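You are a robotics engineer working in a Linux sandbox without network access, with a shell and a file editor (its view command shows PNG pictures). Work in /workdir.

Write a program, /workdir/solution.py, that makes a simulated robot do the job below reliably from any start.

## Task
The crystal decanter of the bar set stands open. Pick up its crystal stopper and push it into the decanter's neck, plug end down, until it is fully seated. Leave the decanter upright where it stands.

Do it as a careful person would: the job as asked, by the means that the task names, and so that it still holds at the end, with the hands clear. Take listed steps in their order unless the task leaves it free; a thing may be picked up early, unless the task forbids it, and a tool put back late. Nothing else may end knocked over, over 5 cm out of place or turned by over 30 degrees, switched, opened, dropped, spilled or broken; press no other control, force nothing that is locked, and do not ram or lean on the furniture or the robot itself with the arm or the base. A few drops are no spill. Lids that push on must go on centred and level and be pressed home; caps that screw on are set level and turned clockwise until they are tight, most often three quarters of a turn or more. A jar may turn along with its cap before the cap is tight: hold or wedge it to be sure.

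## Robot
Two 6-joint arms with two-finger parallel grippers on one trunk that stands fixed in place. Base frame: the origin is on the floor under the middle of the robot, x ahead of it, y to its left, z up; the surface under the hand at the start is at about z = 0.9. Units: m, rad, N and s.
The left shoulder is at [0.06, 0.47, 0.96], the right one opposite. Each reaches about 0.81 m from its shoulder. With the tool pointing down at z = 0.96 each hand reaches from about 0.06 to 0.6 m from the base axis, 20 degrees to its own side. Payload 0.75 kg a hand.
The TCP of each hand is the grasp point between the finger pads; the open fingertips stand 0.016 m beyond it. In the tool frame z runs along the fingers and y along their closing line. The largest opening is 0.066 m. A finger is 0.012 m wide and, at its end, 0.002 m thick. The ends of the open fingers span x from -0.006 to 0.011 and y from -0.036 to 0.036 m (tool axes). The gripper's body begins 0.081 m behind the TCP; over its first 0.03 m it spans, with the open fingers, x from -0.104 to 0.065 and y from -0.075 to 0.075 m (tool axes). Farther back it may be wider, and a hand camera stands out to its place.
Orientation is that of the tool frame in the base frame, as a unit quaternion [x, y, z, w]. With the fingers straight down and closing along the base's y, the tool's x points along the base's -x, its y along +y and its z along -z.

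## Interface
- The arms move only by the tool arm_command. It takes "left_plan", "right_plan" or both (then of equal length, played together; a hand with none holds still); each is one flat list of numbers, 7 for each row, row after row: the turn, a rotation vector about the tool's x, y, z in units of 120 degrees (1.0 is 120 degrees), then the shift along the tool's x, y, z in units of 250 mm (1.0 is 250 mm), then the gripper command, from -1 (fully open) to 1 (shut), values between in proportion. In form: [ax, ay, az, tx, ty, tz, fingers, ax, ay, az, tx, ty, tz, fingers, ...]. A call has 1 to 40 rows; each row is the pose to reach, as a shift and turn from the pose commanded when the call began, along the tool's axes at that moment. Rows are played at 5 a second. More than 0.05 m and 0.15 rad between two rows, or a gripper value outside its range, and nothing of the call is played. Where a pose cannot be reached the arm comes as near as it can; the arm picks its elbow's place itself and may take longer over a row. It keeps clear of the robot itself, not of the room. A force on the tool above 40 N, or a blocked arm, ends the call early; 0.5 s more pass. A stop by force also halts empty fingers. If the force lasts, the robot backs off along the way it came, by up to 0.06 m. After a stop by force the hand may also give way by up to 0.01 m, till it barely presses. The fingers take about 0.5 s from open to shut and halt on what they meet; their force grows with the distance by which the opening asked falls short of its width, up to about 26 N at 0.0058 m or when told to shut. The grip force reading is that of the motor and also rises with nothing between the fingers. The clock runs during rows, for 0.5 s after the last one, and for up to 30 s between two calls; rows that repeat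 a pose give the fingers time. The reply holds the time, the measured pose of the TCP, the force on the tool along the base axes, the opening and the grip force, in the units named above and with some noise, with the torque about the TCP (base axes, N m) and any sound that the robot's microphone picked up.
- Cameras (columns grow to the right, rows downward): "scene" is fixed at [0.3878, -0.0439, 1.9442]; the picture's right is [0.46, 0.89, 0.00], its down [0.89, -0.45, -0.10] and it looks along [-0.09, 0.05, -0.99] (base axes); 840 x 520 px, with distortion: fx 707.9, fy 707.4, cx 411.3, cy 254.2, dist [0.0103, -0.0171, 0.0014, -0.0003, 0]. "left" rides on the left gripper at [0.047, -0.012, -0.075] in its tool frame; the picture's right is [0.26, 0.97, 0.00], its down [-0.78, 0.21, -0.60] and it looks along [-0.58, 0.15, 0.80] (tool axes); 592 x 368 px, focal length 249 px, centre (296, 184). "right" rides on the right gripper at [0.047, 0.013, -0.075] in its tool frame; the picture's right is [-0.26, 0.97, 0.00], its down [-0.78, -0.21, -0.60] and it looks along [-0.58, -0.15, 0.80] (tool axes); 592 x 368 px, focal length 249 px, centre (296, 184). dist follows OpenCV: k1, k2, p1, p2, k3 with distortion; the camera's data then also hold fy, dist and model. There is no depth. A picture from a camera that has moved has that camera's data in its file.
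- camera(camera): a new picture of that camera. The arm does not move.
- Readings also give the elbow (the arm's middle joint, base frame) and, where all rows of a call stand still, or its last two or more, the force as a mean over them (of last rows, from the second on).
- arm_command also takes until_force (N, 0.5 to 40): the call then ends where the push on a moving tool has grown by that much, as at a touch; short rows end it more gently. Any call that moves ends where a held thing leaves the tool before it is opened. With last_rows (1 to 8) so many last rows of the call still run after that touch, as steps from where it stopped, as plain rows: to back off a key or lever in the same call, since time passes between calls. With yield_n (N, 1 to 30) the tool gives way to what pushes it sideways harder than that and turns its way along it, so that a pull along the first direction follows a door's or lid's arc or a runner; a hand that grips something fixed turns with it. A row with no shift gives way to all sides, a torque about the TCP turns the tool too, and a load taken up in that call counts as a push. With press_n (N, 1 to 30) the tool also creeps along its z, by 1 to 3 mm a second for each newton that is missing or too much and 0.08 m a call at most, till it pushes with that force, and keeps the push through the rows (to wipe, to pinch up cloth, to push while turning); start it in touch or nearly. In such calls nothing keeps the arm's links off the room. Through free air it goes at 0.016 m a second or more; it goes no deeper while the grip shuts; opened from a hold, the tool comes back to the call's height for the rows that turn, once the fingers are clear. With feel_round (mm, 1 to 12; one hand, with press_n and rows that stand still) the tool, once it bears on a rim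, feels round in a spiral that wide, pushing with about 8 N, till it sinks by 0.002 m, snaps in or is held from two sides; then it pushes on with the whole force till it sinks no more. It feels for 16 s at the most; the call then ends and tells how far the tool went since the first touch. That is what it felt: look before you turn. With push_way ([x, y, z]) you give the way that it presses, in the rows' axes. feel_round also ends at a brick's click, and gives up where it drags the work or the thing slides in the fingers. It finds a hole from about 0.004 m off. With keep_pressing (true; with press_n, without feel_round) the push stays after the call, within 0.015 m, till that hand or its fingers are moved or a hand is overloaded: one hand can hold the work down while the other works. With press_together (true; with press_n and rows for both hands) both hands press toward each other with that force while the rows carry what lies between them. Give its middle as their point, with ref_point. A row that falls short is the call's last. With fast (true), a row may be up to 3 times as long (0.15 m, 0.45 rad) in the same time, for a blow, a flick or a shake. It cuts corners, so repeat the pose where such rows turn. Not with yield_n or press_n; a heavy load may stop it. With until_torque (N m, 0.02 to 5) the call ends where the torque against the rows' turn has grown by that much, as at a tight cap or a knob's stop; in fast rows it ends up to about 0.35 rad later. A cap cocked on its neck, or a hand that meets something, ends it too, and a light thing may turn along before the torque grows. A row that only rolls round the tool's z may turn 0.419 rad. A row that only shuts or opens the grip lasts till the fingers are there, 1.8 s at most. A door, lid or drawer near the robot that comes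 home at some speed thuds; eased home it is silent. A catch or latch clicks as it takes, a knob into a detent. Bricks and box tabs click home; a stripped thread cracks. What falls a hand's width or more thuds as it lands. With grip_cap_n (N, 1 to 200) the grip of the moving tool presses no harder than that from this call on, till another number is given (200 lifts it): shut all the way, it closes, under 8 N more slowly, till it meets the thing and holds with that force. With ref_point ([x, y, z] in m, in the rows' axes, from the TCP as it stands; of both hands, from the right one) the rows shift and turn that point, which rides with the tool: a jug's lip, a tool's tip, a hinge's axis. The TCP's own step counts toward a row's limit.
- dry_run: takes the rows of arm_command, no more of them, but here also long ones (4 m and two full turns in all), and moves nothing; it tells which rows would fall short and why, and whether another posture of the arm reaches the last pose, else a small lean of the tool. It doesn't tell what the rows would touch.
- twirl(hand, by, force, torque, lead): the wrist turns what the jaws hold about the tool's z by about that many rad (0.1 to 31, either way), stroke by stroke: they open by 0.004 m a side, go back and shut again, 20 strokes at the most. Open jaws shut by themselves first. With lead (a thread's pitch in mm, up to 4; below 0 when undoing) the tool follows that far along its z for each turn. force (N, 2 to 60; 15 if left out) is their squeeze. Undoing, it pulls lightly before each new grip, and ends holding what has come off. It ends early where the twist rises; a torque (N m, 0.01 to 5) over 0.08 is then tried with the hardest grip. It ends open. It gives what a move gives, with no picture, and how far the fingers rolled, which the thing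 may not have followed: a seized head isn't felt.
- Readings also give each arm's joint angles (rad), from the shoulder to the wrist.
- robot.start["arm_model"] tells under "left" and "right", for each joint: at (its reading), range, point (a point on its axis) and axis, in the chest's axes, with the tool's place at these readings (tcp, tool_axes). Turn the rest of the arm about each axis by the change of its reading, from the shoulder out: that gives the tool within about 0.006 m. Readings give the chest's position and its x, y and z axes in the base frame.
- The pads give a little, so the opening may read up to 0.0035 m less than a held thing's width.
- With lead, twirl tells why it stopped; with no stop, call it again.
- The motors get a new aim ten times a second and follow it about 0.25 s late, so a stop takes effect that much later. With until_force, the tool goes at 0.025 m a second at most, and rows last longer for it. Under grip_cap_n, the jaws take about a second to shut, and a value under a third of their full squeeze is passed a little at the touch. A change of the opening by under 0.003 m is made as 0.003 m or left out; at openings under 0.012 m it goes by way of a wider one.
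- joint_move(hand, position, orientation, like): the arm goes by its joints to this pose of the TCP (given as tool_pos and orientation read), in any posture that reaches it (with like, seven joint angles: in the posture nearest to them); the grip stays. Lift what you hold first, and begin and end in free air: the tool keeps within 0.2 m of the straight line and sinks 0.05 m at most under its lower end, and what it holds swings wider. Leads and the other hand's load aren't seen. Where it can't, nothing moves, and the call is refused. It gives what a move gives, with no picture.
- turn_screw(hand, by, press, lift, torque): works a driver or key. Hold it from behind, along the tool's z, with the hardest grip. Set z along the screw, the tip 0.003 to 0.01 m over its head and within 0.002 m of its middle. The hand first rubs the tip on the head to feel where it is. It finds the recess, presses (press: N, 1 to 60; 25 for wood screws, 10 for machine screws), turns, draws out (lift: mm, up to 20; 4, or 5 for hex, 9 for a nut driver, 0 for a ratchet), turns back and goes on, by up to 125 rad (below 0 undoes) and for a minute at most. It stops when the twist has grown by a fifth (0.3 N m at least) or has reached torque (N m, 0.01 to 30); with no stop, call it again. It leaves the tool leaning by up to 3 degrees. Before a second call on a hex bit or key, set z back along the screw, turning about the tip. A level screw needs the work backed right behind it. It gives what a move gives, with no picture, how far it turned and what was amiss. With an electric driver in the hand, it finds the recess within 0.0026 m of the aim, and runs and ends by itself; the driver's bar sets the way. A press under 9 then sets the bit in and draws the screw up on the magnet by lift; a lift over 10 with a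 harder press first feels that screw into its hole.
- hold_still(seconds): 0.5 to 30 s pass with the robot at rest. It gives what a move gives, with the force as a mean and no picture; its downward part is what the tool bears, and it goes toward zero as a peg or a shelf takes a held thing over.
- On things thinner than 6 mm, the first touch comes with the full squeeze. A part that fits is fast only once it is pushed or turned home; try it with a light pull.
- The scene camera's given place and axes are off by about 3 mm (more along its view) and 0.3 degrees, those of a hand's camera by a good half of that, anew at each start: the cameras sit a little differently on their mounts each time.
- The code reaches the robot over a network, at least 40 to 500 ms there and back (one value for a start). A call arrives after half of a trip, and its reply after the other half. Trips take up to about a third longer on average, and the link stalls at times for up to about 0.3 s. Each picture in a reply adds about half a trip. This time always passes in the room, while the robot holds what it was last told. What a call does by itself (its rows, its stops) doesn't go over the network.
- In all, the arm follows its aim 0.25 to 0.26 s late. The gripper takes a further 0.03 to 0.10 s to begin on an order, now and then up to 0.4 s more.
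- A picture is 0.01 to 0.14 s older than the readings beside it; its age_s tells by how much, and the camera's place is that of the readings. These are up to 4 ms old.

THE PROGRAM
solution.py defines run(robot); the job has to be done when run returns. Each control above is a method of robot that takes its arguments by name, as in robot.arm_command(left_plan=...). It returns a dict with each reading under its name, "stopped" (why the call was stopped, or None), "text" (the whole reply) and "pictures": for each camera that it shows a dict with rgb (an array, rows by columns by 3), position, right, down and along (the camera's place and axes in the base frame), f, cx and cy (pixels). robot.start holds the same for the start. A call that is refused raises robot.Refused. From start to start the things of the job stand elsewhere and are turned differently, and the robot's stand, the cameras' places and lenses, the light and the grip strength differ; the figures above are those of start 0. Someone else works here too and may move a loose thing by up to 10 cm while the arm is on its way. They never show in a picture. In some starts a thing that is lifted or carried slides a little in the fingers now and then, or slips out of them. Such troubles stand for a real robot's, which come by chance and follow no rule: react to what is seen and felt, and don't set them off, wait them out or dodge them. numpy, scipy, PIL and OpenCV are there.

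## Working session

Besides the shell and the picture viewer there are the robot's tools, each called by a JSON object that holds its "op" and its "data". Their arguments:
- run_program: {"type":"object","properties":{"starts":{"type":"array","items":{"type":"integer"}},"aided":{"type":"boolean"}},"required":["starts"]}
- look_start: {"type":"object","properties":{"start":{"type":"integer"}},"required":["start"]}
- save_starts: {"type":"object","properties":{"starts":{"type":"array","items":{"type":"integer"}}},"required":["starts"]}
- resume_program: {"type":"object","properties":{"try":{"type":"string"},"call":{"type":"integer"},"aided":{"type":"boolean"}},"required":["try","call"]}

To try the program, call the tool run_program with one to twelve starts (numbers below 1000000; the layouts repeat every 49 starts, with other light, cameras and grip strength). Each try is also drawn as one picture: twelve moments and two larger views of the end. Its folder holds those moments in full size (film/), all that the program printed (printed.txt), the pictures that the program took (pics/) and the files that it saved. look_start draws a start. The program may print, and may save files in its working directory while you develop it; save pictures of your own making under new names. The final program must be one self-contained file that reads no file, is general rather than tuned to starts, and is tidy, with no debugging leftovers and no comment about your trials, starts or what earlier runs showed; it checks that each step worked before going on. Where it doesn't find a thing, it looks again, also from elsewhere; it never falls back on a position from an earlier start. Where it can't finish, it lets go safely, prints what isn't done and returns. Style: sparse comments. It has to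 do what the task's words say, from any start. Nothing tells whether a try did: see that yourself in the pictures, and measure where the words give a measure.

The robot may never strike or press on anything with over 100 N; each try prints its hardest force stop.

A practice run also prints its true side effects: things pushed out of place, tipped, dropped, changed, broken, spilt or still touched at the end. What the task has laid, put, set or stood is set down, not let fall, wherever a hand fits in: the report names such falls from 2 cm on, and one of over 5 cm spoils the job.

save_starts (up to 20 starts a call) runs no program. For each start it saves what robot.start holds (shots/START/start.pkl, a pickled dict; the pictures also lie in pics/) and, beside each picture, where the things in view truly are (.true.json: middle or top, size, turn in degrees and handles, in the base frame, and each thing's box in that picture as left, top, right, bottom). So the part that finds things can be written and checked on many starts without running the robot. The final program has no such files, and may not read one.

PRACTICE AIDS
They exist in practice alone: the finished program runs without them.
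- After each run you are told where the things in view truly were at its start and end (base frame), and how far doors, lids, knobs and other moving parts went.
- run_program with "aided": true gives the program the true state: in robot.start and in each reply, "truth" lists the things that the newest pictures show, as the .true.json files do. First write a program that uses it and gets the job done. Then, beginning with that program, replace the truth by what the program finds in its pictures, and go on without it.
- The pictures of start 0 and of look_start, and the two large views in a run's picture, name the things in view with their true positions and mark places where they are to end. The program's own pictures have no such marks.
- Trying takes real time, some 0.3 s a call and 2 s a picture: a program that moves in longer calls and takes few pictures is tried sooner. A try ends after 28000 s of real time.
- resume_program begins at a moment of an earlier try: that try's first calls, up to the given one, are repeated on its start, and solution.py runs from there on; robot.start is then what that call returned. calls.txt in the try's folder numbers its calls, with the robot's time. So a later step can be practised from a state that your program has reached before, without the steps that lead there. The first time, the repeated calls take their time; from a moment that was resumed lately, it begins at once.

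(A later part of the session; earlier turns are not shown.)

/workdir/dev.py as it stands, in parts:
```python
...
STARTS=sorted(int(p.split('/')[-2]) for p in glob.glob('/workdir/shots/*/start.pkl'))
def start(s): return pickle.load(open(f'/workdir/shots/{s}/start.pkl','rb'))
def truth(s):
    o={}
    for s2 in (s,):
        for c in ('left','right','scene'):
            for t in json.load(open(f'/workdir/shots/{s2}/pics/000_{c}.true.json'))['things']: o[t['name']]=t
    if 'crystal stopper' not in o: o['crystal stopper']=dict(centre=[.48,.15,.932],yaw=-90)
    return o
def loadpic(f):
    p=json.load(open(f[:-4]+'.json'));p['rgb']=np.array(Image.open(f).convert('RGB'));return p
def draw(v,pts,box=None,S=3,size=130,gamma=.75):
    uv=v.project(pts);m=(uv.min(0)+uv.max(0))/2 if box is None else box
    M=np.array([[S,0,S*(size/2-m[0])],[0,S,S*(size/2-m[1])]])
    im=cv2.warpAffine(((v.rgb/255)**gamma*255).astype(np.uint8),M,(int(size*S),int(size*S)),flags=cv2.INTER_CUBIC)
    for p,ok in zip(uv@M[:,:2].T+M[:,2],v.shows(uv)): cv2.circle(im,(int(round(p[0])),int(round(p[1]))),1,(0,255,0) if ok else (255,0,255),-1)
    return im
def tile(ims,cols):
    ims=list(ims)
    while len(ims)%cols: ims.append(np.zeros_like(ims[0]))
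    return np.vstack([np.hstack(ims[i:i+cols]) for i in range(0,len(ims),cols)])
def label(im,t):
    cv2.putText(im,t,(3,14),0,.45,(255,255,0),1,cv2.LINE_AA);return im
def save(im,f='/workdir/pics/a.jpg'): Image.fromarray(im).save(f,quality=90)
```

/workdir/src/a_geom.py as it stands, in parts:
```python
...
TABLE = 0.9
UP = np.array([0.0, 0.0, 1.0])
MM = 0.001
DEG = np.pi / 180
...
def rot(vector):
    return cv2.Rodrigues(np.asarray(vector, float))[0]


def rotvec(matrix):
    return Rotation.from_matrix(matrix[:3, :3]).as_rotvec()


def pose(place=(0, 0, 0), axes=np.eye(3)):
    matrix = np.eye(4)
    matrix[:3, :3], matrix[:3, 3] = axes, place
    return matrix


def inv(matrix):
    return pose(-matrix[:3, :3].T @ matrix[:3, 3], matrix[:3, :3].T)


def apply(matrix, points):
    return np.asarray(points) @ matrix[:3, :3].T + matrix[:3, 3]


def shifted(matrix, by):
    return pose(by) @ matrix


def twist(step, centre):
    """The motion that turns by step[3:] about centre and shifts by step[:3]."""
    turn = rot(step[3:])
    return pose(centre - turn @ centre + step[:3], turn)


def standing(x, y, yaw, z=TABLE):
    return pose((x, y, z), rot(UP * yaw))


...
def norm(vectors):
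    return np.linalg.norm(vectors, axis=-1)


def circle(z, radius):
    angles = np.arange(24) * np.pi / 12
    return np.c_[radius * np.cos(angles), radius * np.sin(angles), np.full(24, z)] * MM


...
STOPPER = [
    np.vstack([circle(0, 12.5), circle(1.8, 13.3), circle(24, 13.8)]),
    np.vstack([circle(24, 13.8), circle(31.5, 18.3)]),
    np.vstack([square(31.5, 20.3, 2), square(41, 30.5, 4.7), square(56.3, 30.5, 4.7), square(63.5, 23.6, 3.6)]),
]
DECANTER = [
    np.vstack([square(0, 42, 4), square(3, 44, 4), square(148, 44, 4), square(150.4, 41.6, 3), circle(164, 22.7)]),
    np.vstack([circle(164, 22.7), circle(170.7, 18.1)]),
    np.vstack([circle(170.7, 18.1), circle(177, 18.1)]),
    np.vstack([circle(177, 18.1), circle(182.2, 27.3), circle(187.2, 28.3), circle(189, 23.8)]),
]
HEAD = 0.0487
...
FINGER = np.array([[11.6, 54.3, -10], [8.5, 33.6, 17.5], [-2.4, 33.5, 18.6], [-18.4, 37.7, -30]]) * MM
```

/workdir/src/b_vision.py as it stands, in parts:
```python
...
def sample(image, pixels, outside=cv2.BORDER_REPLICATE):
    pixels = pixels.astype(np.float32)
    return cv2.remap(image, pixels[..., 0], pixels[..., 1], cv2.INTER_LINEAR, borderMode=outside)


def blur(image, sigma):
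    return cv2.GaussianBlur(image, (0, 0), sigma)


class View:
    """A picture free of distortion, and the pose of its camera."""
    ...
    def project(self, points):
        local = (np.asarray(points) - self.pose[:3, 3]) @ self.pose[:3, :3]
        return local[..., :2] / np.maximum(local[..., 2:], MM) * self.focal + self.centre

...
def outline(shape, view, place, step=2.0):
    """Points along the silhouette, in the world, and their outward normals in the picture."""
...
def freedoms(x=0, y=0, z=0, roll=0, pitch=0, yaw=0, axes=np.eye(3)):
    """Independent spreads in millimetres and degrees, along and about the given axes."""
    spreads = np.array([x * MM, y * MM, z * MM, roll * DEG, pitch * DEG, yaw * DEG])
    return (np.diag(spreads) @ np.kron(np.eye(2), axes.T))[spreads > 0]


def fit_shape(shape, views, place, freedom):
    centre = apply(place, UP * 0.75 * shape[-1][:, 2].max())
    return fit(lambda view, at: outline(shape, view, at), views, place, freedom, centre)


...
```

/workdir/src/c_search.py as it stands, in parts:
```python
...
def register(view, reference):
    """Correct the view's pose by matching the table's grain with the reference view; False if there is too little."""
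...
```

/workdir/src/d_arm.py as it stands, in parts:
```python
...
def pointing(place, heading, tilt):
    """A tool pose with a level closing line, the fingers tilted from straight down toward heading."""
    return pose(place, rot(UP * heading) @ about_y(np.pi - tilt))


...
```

```bash
cd /workdir && cat > t4.py <<'E'
from dev import *
ims=[]
for s in (0,3,6,13,24,25,31,38,39,44,47,48):
    d=start(s);v=View(d['pictures']['scene'])
    xs=np.arange(.1,.85,.002);ys=np.arange(-.5,.55,.002)
    g=np.dstack([*np.meshgrid(xs,ys,indexing='ij'),np.full((len(xs),len(ys)),TABLE)])
    px=v.project(g)
    im=((sample(v.rgb,px,cv2.BORDER_CONSTANT)/255)**.7*255).astype(np.uint8)
    w=sample(v.wood*(1-v.busy),px,cv2.BORDER_CONSTANT)
    bare=(cv2.blur(w,(11,11))>.5).astype(np.uint8)
    cs,_=cv2.findContours(bare,cv2.RETR_LIST,cv2.CHAIN_APPROX_NONE)
    cv2.drawContours(im,cs,-1,(0,255,0),1)
    for x in np.arange(.2,.81,.1):
        for y in np.arange(-.4,.51,.1): cv2.circle(im,(int((y+.5)/.002),int((x-.1)/.002)),2,(255,0,0),-1)
    ims.append(label(im,str(s)))
save(tile(ims,3))
E
python3 t4.py
```

```text
(no output)
```

View /workdir/pics/a.jpg

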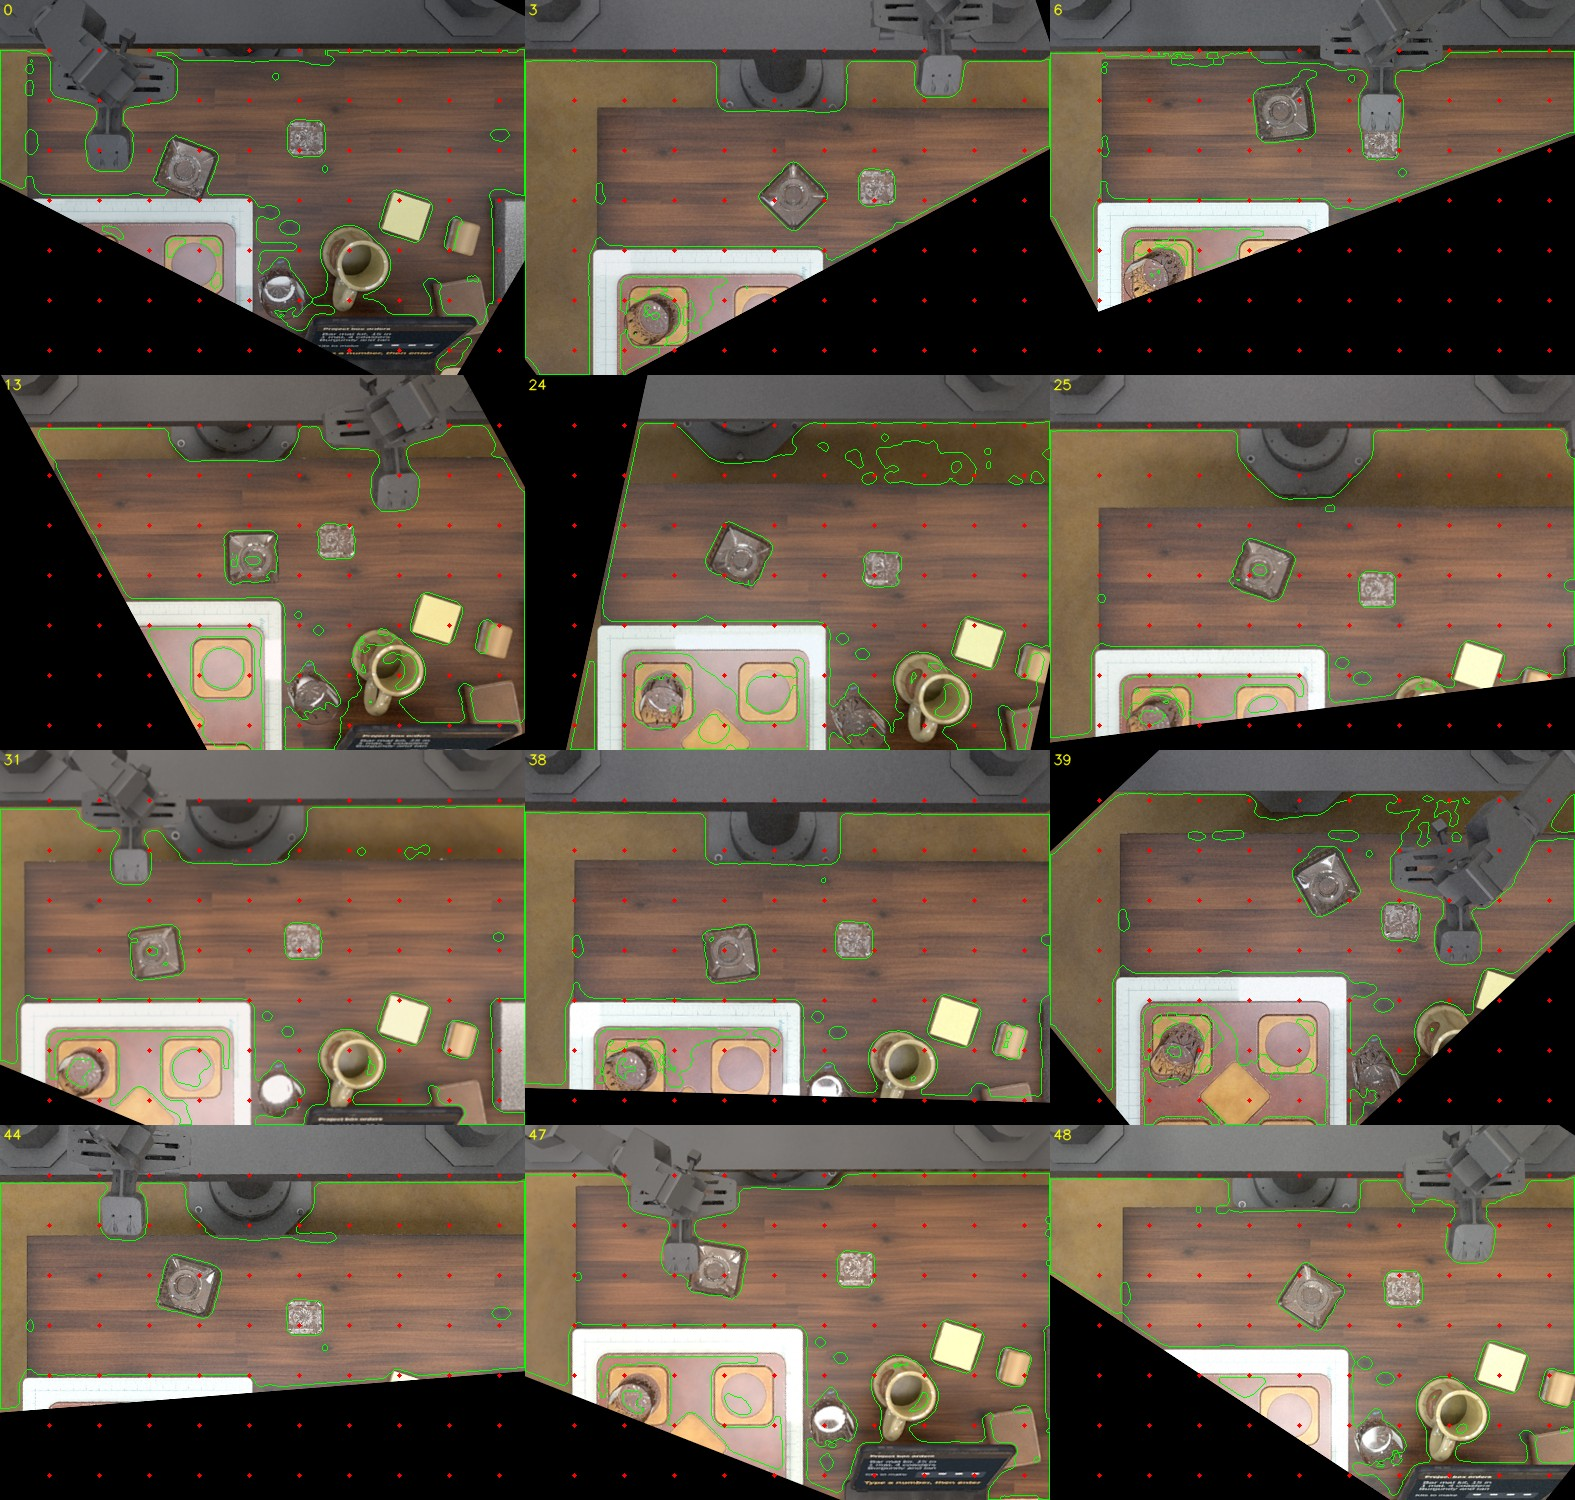

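```bash
cd /workdir && cat > t4.py <<'E'
from dev import *
ims=[]
for s in STARTS[:49]:
    d=start(s);v=View(d['pictures']['scene']);T=truth(s)
    xs=np.arange(.1,.8,.005);ys=np.arange(-.5,.5,.005)
    g=np.dstack([*np.meshgrid(xs,ys,indexing='ij'),np.full((len(xs),len(ys)),TABLE)])
    px=v.project(g)
    im=((sample(v.rgb,px,cv2.BORDER_CONSTANT)/255)**.7*255).astype(np.uint8)
    w=sample(v.wood*(1-v.busy),px,cv2.BORDER_CONSTANT)
    c=np.array(T['crystal decanter']['centre'][:2]);c2=np.array(T['crystal stopper']['centre'][:2])
    near=(np.minimum(norm(g[...,:2]-c),norm(g[...,:2]-c2))<.1)&(w>.5)
    ch=sample(blur(v.tones,2),px)
    ref=np.median(ch[near],0)
    ok=(w>.5)&(np.abs(ch[...,2]-ref[2])<.12)
    bare=cv2.medianBlur(ok.astype(np.uint8),5)
    n,lab=cv2.connectedComponents(bare)
    bare=np.isin(lab,[k for k in range(1,n) if (lab[near]==k).sum()>30]).astype(np.uint8)
    cs,_=cv2.findContours(bare,cv2.RETR_LIST,cv2.CHAIN_APPROX_NONE)
    cv2.drawContours(im,cs,-1,(0,255,0),1)
    ims.append(label(im,str(s)))
save(tile(ims,7))
E
python3 t4.py
```

```text
(no output)
```

View /workdir/pics/a.jpg

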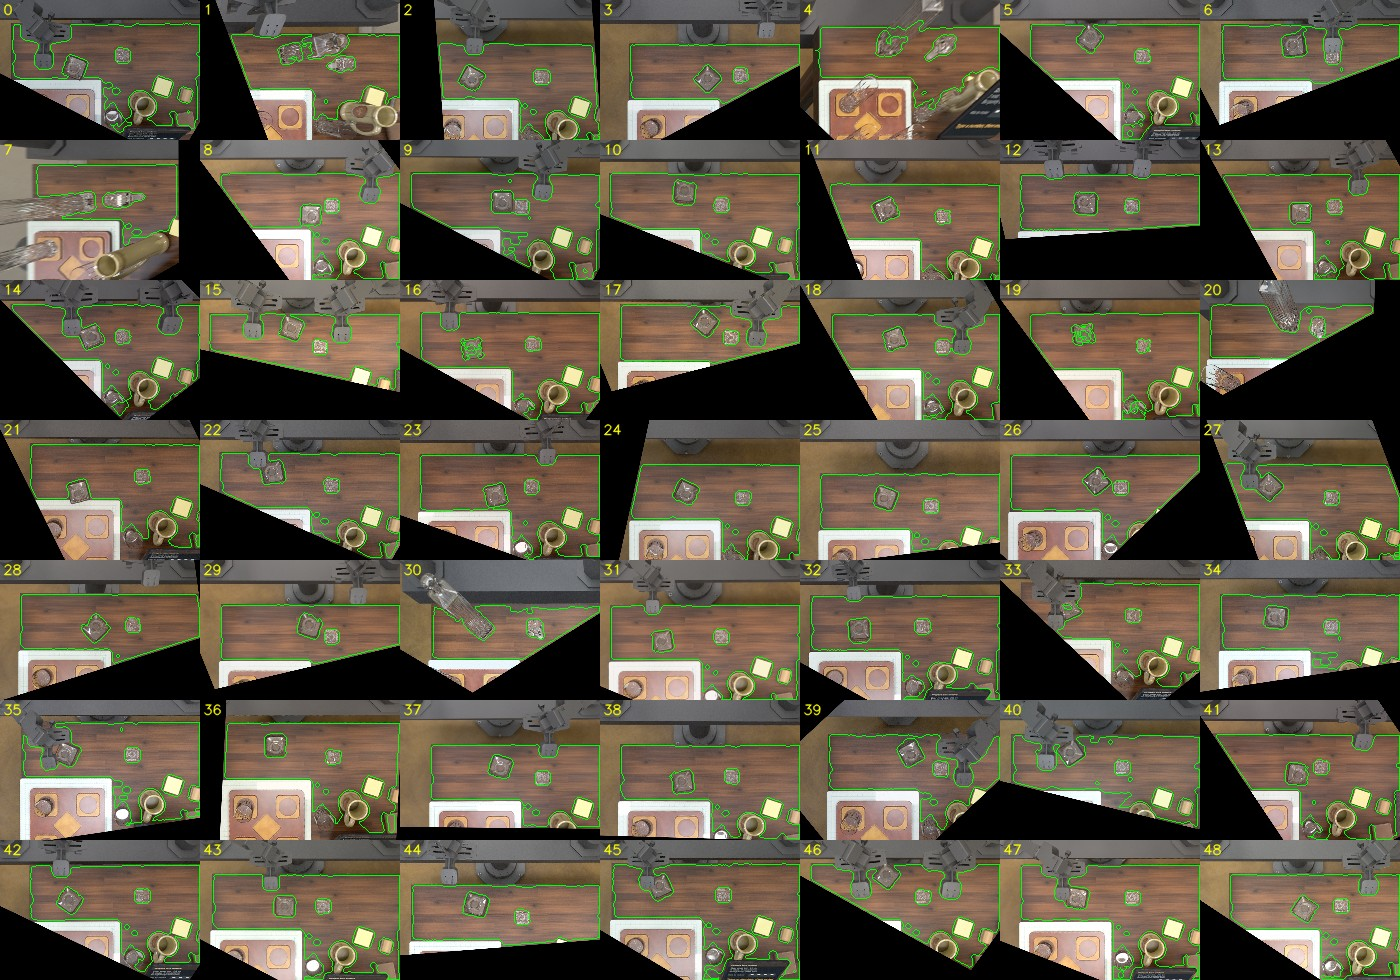

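```bash
cd /workdir && cat > t5.py <<'E'
from dev import *
R='runs/009_start39/pics/'
scene=View(loadpic(R+'000_scene.png'))
mount=pose(np.array([48.4,-12.3,-73.9])*MM,rot(np.array([-31.3,-24.1,72.6])*DEG))
def show(P): return np.r_[P[:3,3]*1000,rotvec(P)/DEG]
held0=inv(pointing(UP*HEAD,0,40*DEG))
ims=[];prev=np.eye(4)
D=standing(.3477,.0461,119*DEG)
for n in (17,19,22,25,28,31,34):
    v=View(loadpic(R+'%03d_left.png'%n))
    v.pose=shifted(pose(v.pose[:3,3],rot(np.array([1,.1,1.3])*DEG)@v.pose[:3,:3]),(.005,-.006,0))
    tool=v.pose@inv(mount)
    for side in (1, -1):
        ridge, tip, corner, inner = (FINGER + (0, .0603 / 2 - 0.034, 0)) * (1, side, 1)
        ends = v.project(apply(tool, [ridge, tip, corner, inner]))
        ends[[0, 3]] += 8 * (ends[[0, 3]] - ends[[1, 2]])
        cv2.fillPoly(v.clear, [ends.astype(np.int32)], 0)
        cv2.polylines(v.clear, [ends.astype(np.int32)], True, 0, 9)
    ok=register(v,scene);tool=v.pose@inv(mount)
    for k in range(3):
        rng=np.random.default_rng(k)
        g=held0 if k==0 else twist(np.r_[rng.normal(size=3)*[3,0,3]*MM,0,rng.normal()*6*DEG,0],np.zeros(3))@held0
        S,sc=fit_shape(STOPPER,[v],tool@g,freedoms(3,1,3,1,5,1,axes=tool[:3,:3]))
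        print(n,ok,show(inv(tool@held0)@S),round(sc,2),show(S))
    ims.append(draw(v,outline(STOPPER,v,S)[0],S=2,size=280))
    if n>=28:
        for part in STOPPER: cv2.fillConvexPoly(v.clear,cv2.convexHull(v.project(apply(S,part)).astype(np.int32)),0)
        v.clear=cv2.erode(v.clear,np.ones((5,5)))
        for g in ((0,0),(.005,0),(0,-.005)):
            D2,sc=fit_shape(DECANTER,[v],shifted(D,(*g,0)),freedoms(4,4));print('   D',show(D2),round(sc,2))
        ims.append(draw(v,outline(DECANTER,v,D2)[0],box=(310,60),S=2,size=280))
save(tile(ims,4))
E
python3 t5.py
```

```text
17 True [-0.55  1.44  0.35  0.06  0.17  0.1 ] 0.49 [430.56 191.31 900.8   -0.13   0.18  -0.43]
17 True [-0.52  1.45  0.34  0.06  0.15  0.1 ] 0.49 [430.58 191.31 900.79  -0.13   0.17  -0.43]
17 True [-0.49  1.4   0.36 -0.01  0.07 -0.23] 0.48 [430.62 191.26 900.81  -0.2    0.09  -0.76]
19 True [-0.87  0.21 -0.01  0.18  0.23 -0.07] 0.49 [430.55 188.77 900.98  -0.42   0.19  -0.51]
19 True [-0.84  0.21 -0.02  0.18  0.21 -0.07] 0.49 [430.58 188.76 900.97  -0.43   0.17  -0.51]
19 True [-0.83  0.25 -0.01  0.23  0.2  -0.12] 0.49 [430.59 188.81 900.98  -0.38   0.16  -0.56]
22 True [-0.71  0.25 -0.12  0.19  0.22 -0.12] 0.48 [428.34 188.41 952.46   0.3    1.02  -0.3 ]
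22 True [-0.68  0.25 -0.13  0.19  0.2  -0.12] 0.48 [428.36 188.41 952.45   0.3    1.    -0.3 ]
22 True [-0.69  0.27 -0.12  0.22  0.18 -0.16] 0.47 [428.35 188.43 952.46   0.33   0.99  -0.35]
25 False [-0.75  0.23 -0.28 -0.01  0.54  0.1 ] 0.4 [ 428.95  194.44 1124.89   -0.41    0.43   -0.3 ]
25 False [-0.72  0.29 -0.29  0.05  0.51  0.07] 0.4 [ 428.98  194.5  1124.88   -0.35    0.4    -0.33]
25 False [-0.7   0.29 -0.3   0.07  0.47  0.06] 0.4 [ 429.    194.5  1124.88   -0.33    0.36   -0.33]
28 True [-0.53  0.44 -0.22  0.42  0.17  0.06] 0.39 [ 289.16  128.57 1117.19    0.39    0.33  -56.79]
28 True [-0.5   0.44 -0.23  0.41  0.14  0.06] 0.39 [ 289.17  128.55 1117.18    0.38    0.3   -56.79]
28 True [-0.5   0.47 -0.22  0.44  0.12  0.04] 0.39 [ 289.19  128.56 1117.19    0.39    0.27  -56.82]
   D [346.86  45.01 900.     0.     0.   119.  ] 0.17
   D [347.09  44.8  900.     0.     0.   119.  ] 0.17
   D [347.07  44.74 900.     0.     0.   119.  ] 0.17
31 True [-0.55  0.3  -0.2   0.26  0.09  0.22] 0.37 [ 319.46   88.96 1113.69    0.32   -0.77  -55.44]
31 True [-0.51  0.3  -0.21  0.25  0.05  0.23] 0.37 [ 319.48   88.93 1113.68    0.29   -0.79  -55.44]
31 True [-0.49  0.31 -0.21  0.26  0.02  0.22] 0.37 [ 319.5    88.92 1113.68    0.29   -0.83  -55.44]
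   D [345.69  46.2  900.     0.     0.   119.  ] 0.16
   D [345.9   45.92 900.     0.     0.   119.  ] 0.16
   D [346.01  45.68 900.     0.     0.   119.  ] 0.15
34 True [-0.35  0.3  -0.29  0.2   0.03  0.1 ] 0.4 [ 348.49   45.89 1115.39    0.15    0.9   -56.05]
34 True [-0.31  0.3  -0.3   0.2  -0.01  0.08] 0.4 [ 348.51   45.86 1115.38    0.13    0.87  -56.07]
34 True [-0.3   0.3  -0.29  0.2  -0.04  0.07] 0.4 [ 348.51   45.85 1115.39    0.11    0.85  -56.09]
   D [347.68  44.52 900.     0.     0.   119.  ] 0.07
   D [347.77  44.45 900.     0.     0.   119.  ] 0.07
   D [347.73  44.4  900.     0.     0.   119.  ] 0.07
```

View /workdir/pics/a.jpg

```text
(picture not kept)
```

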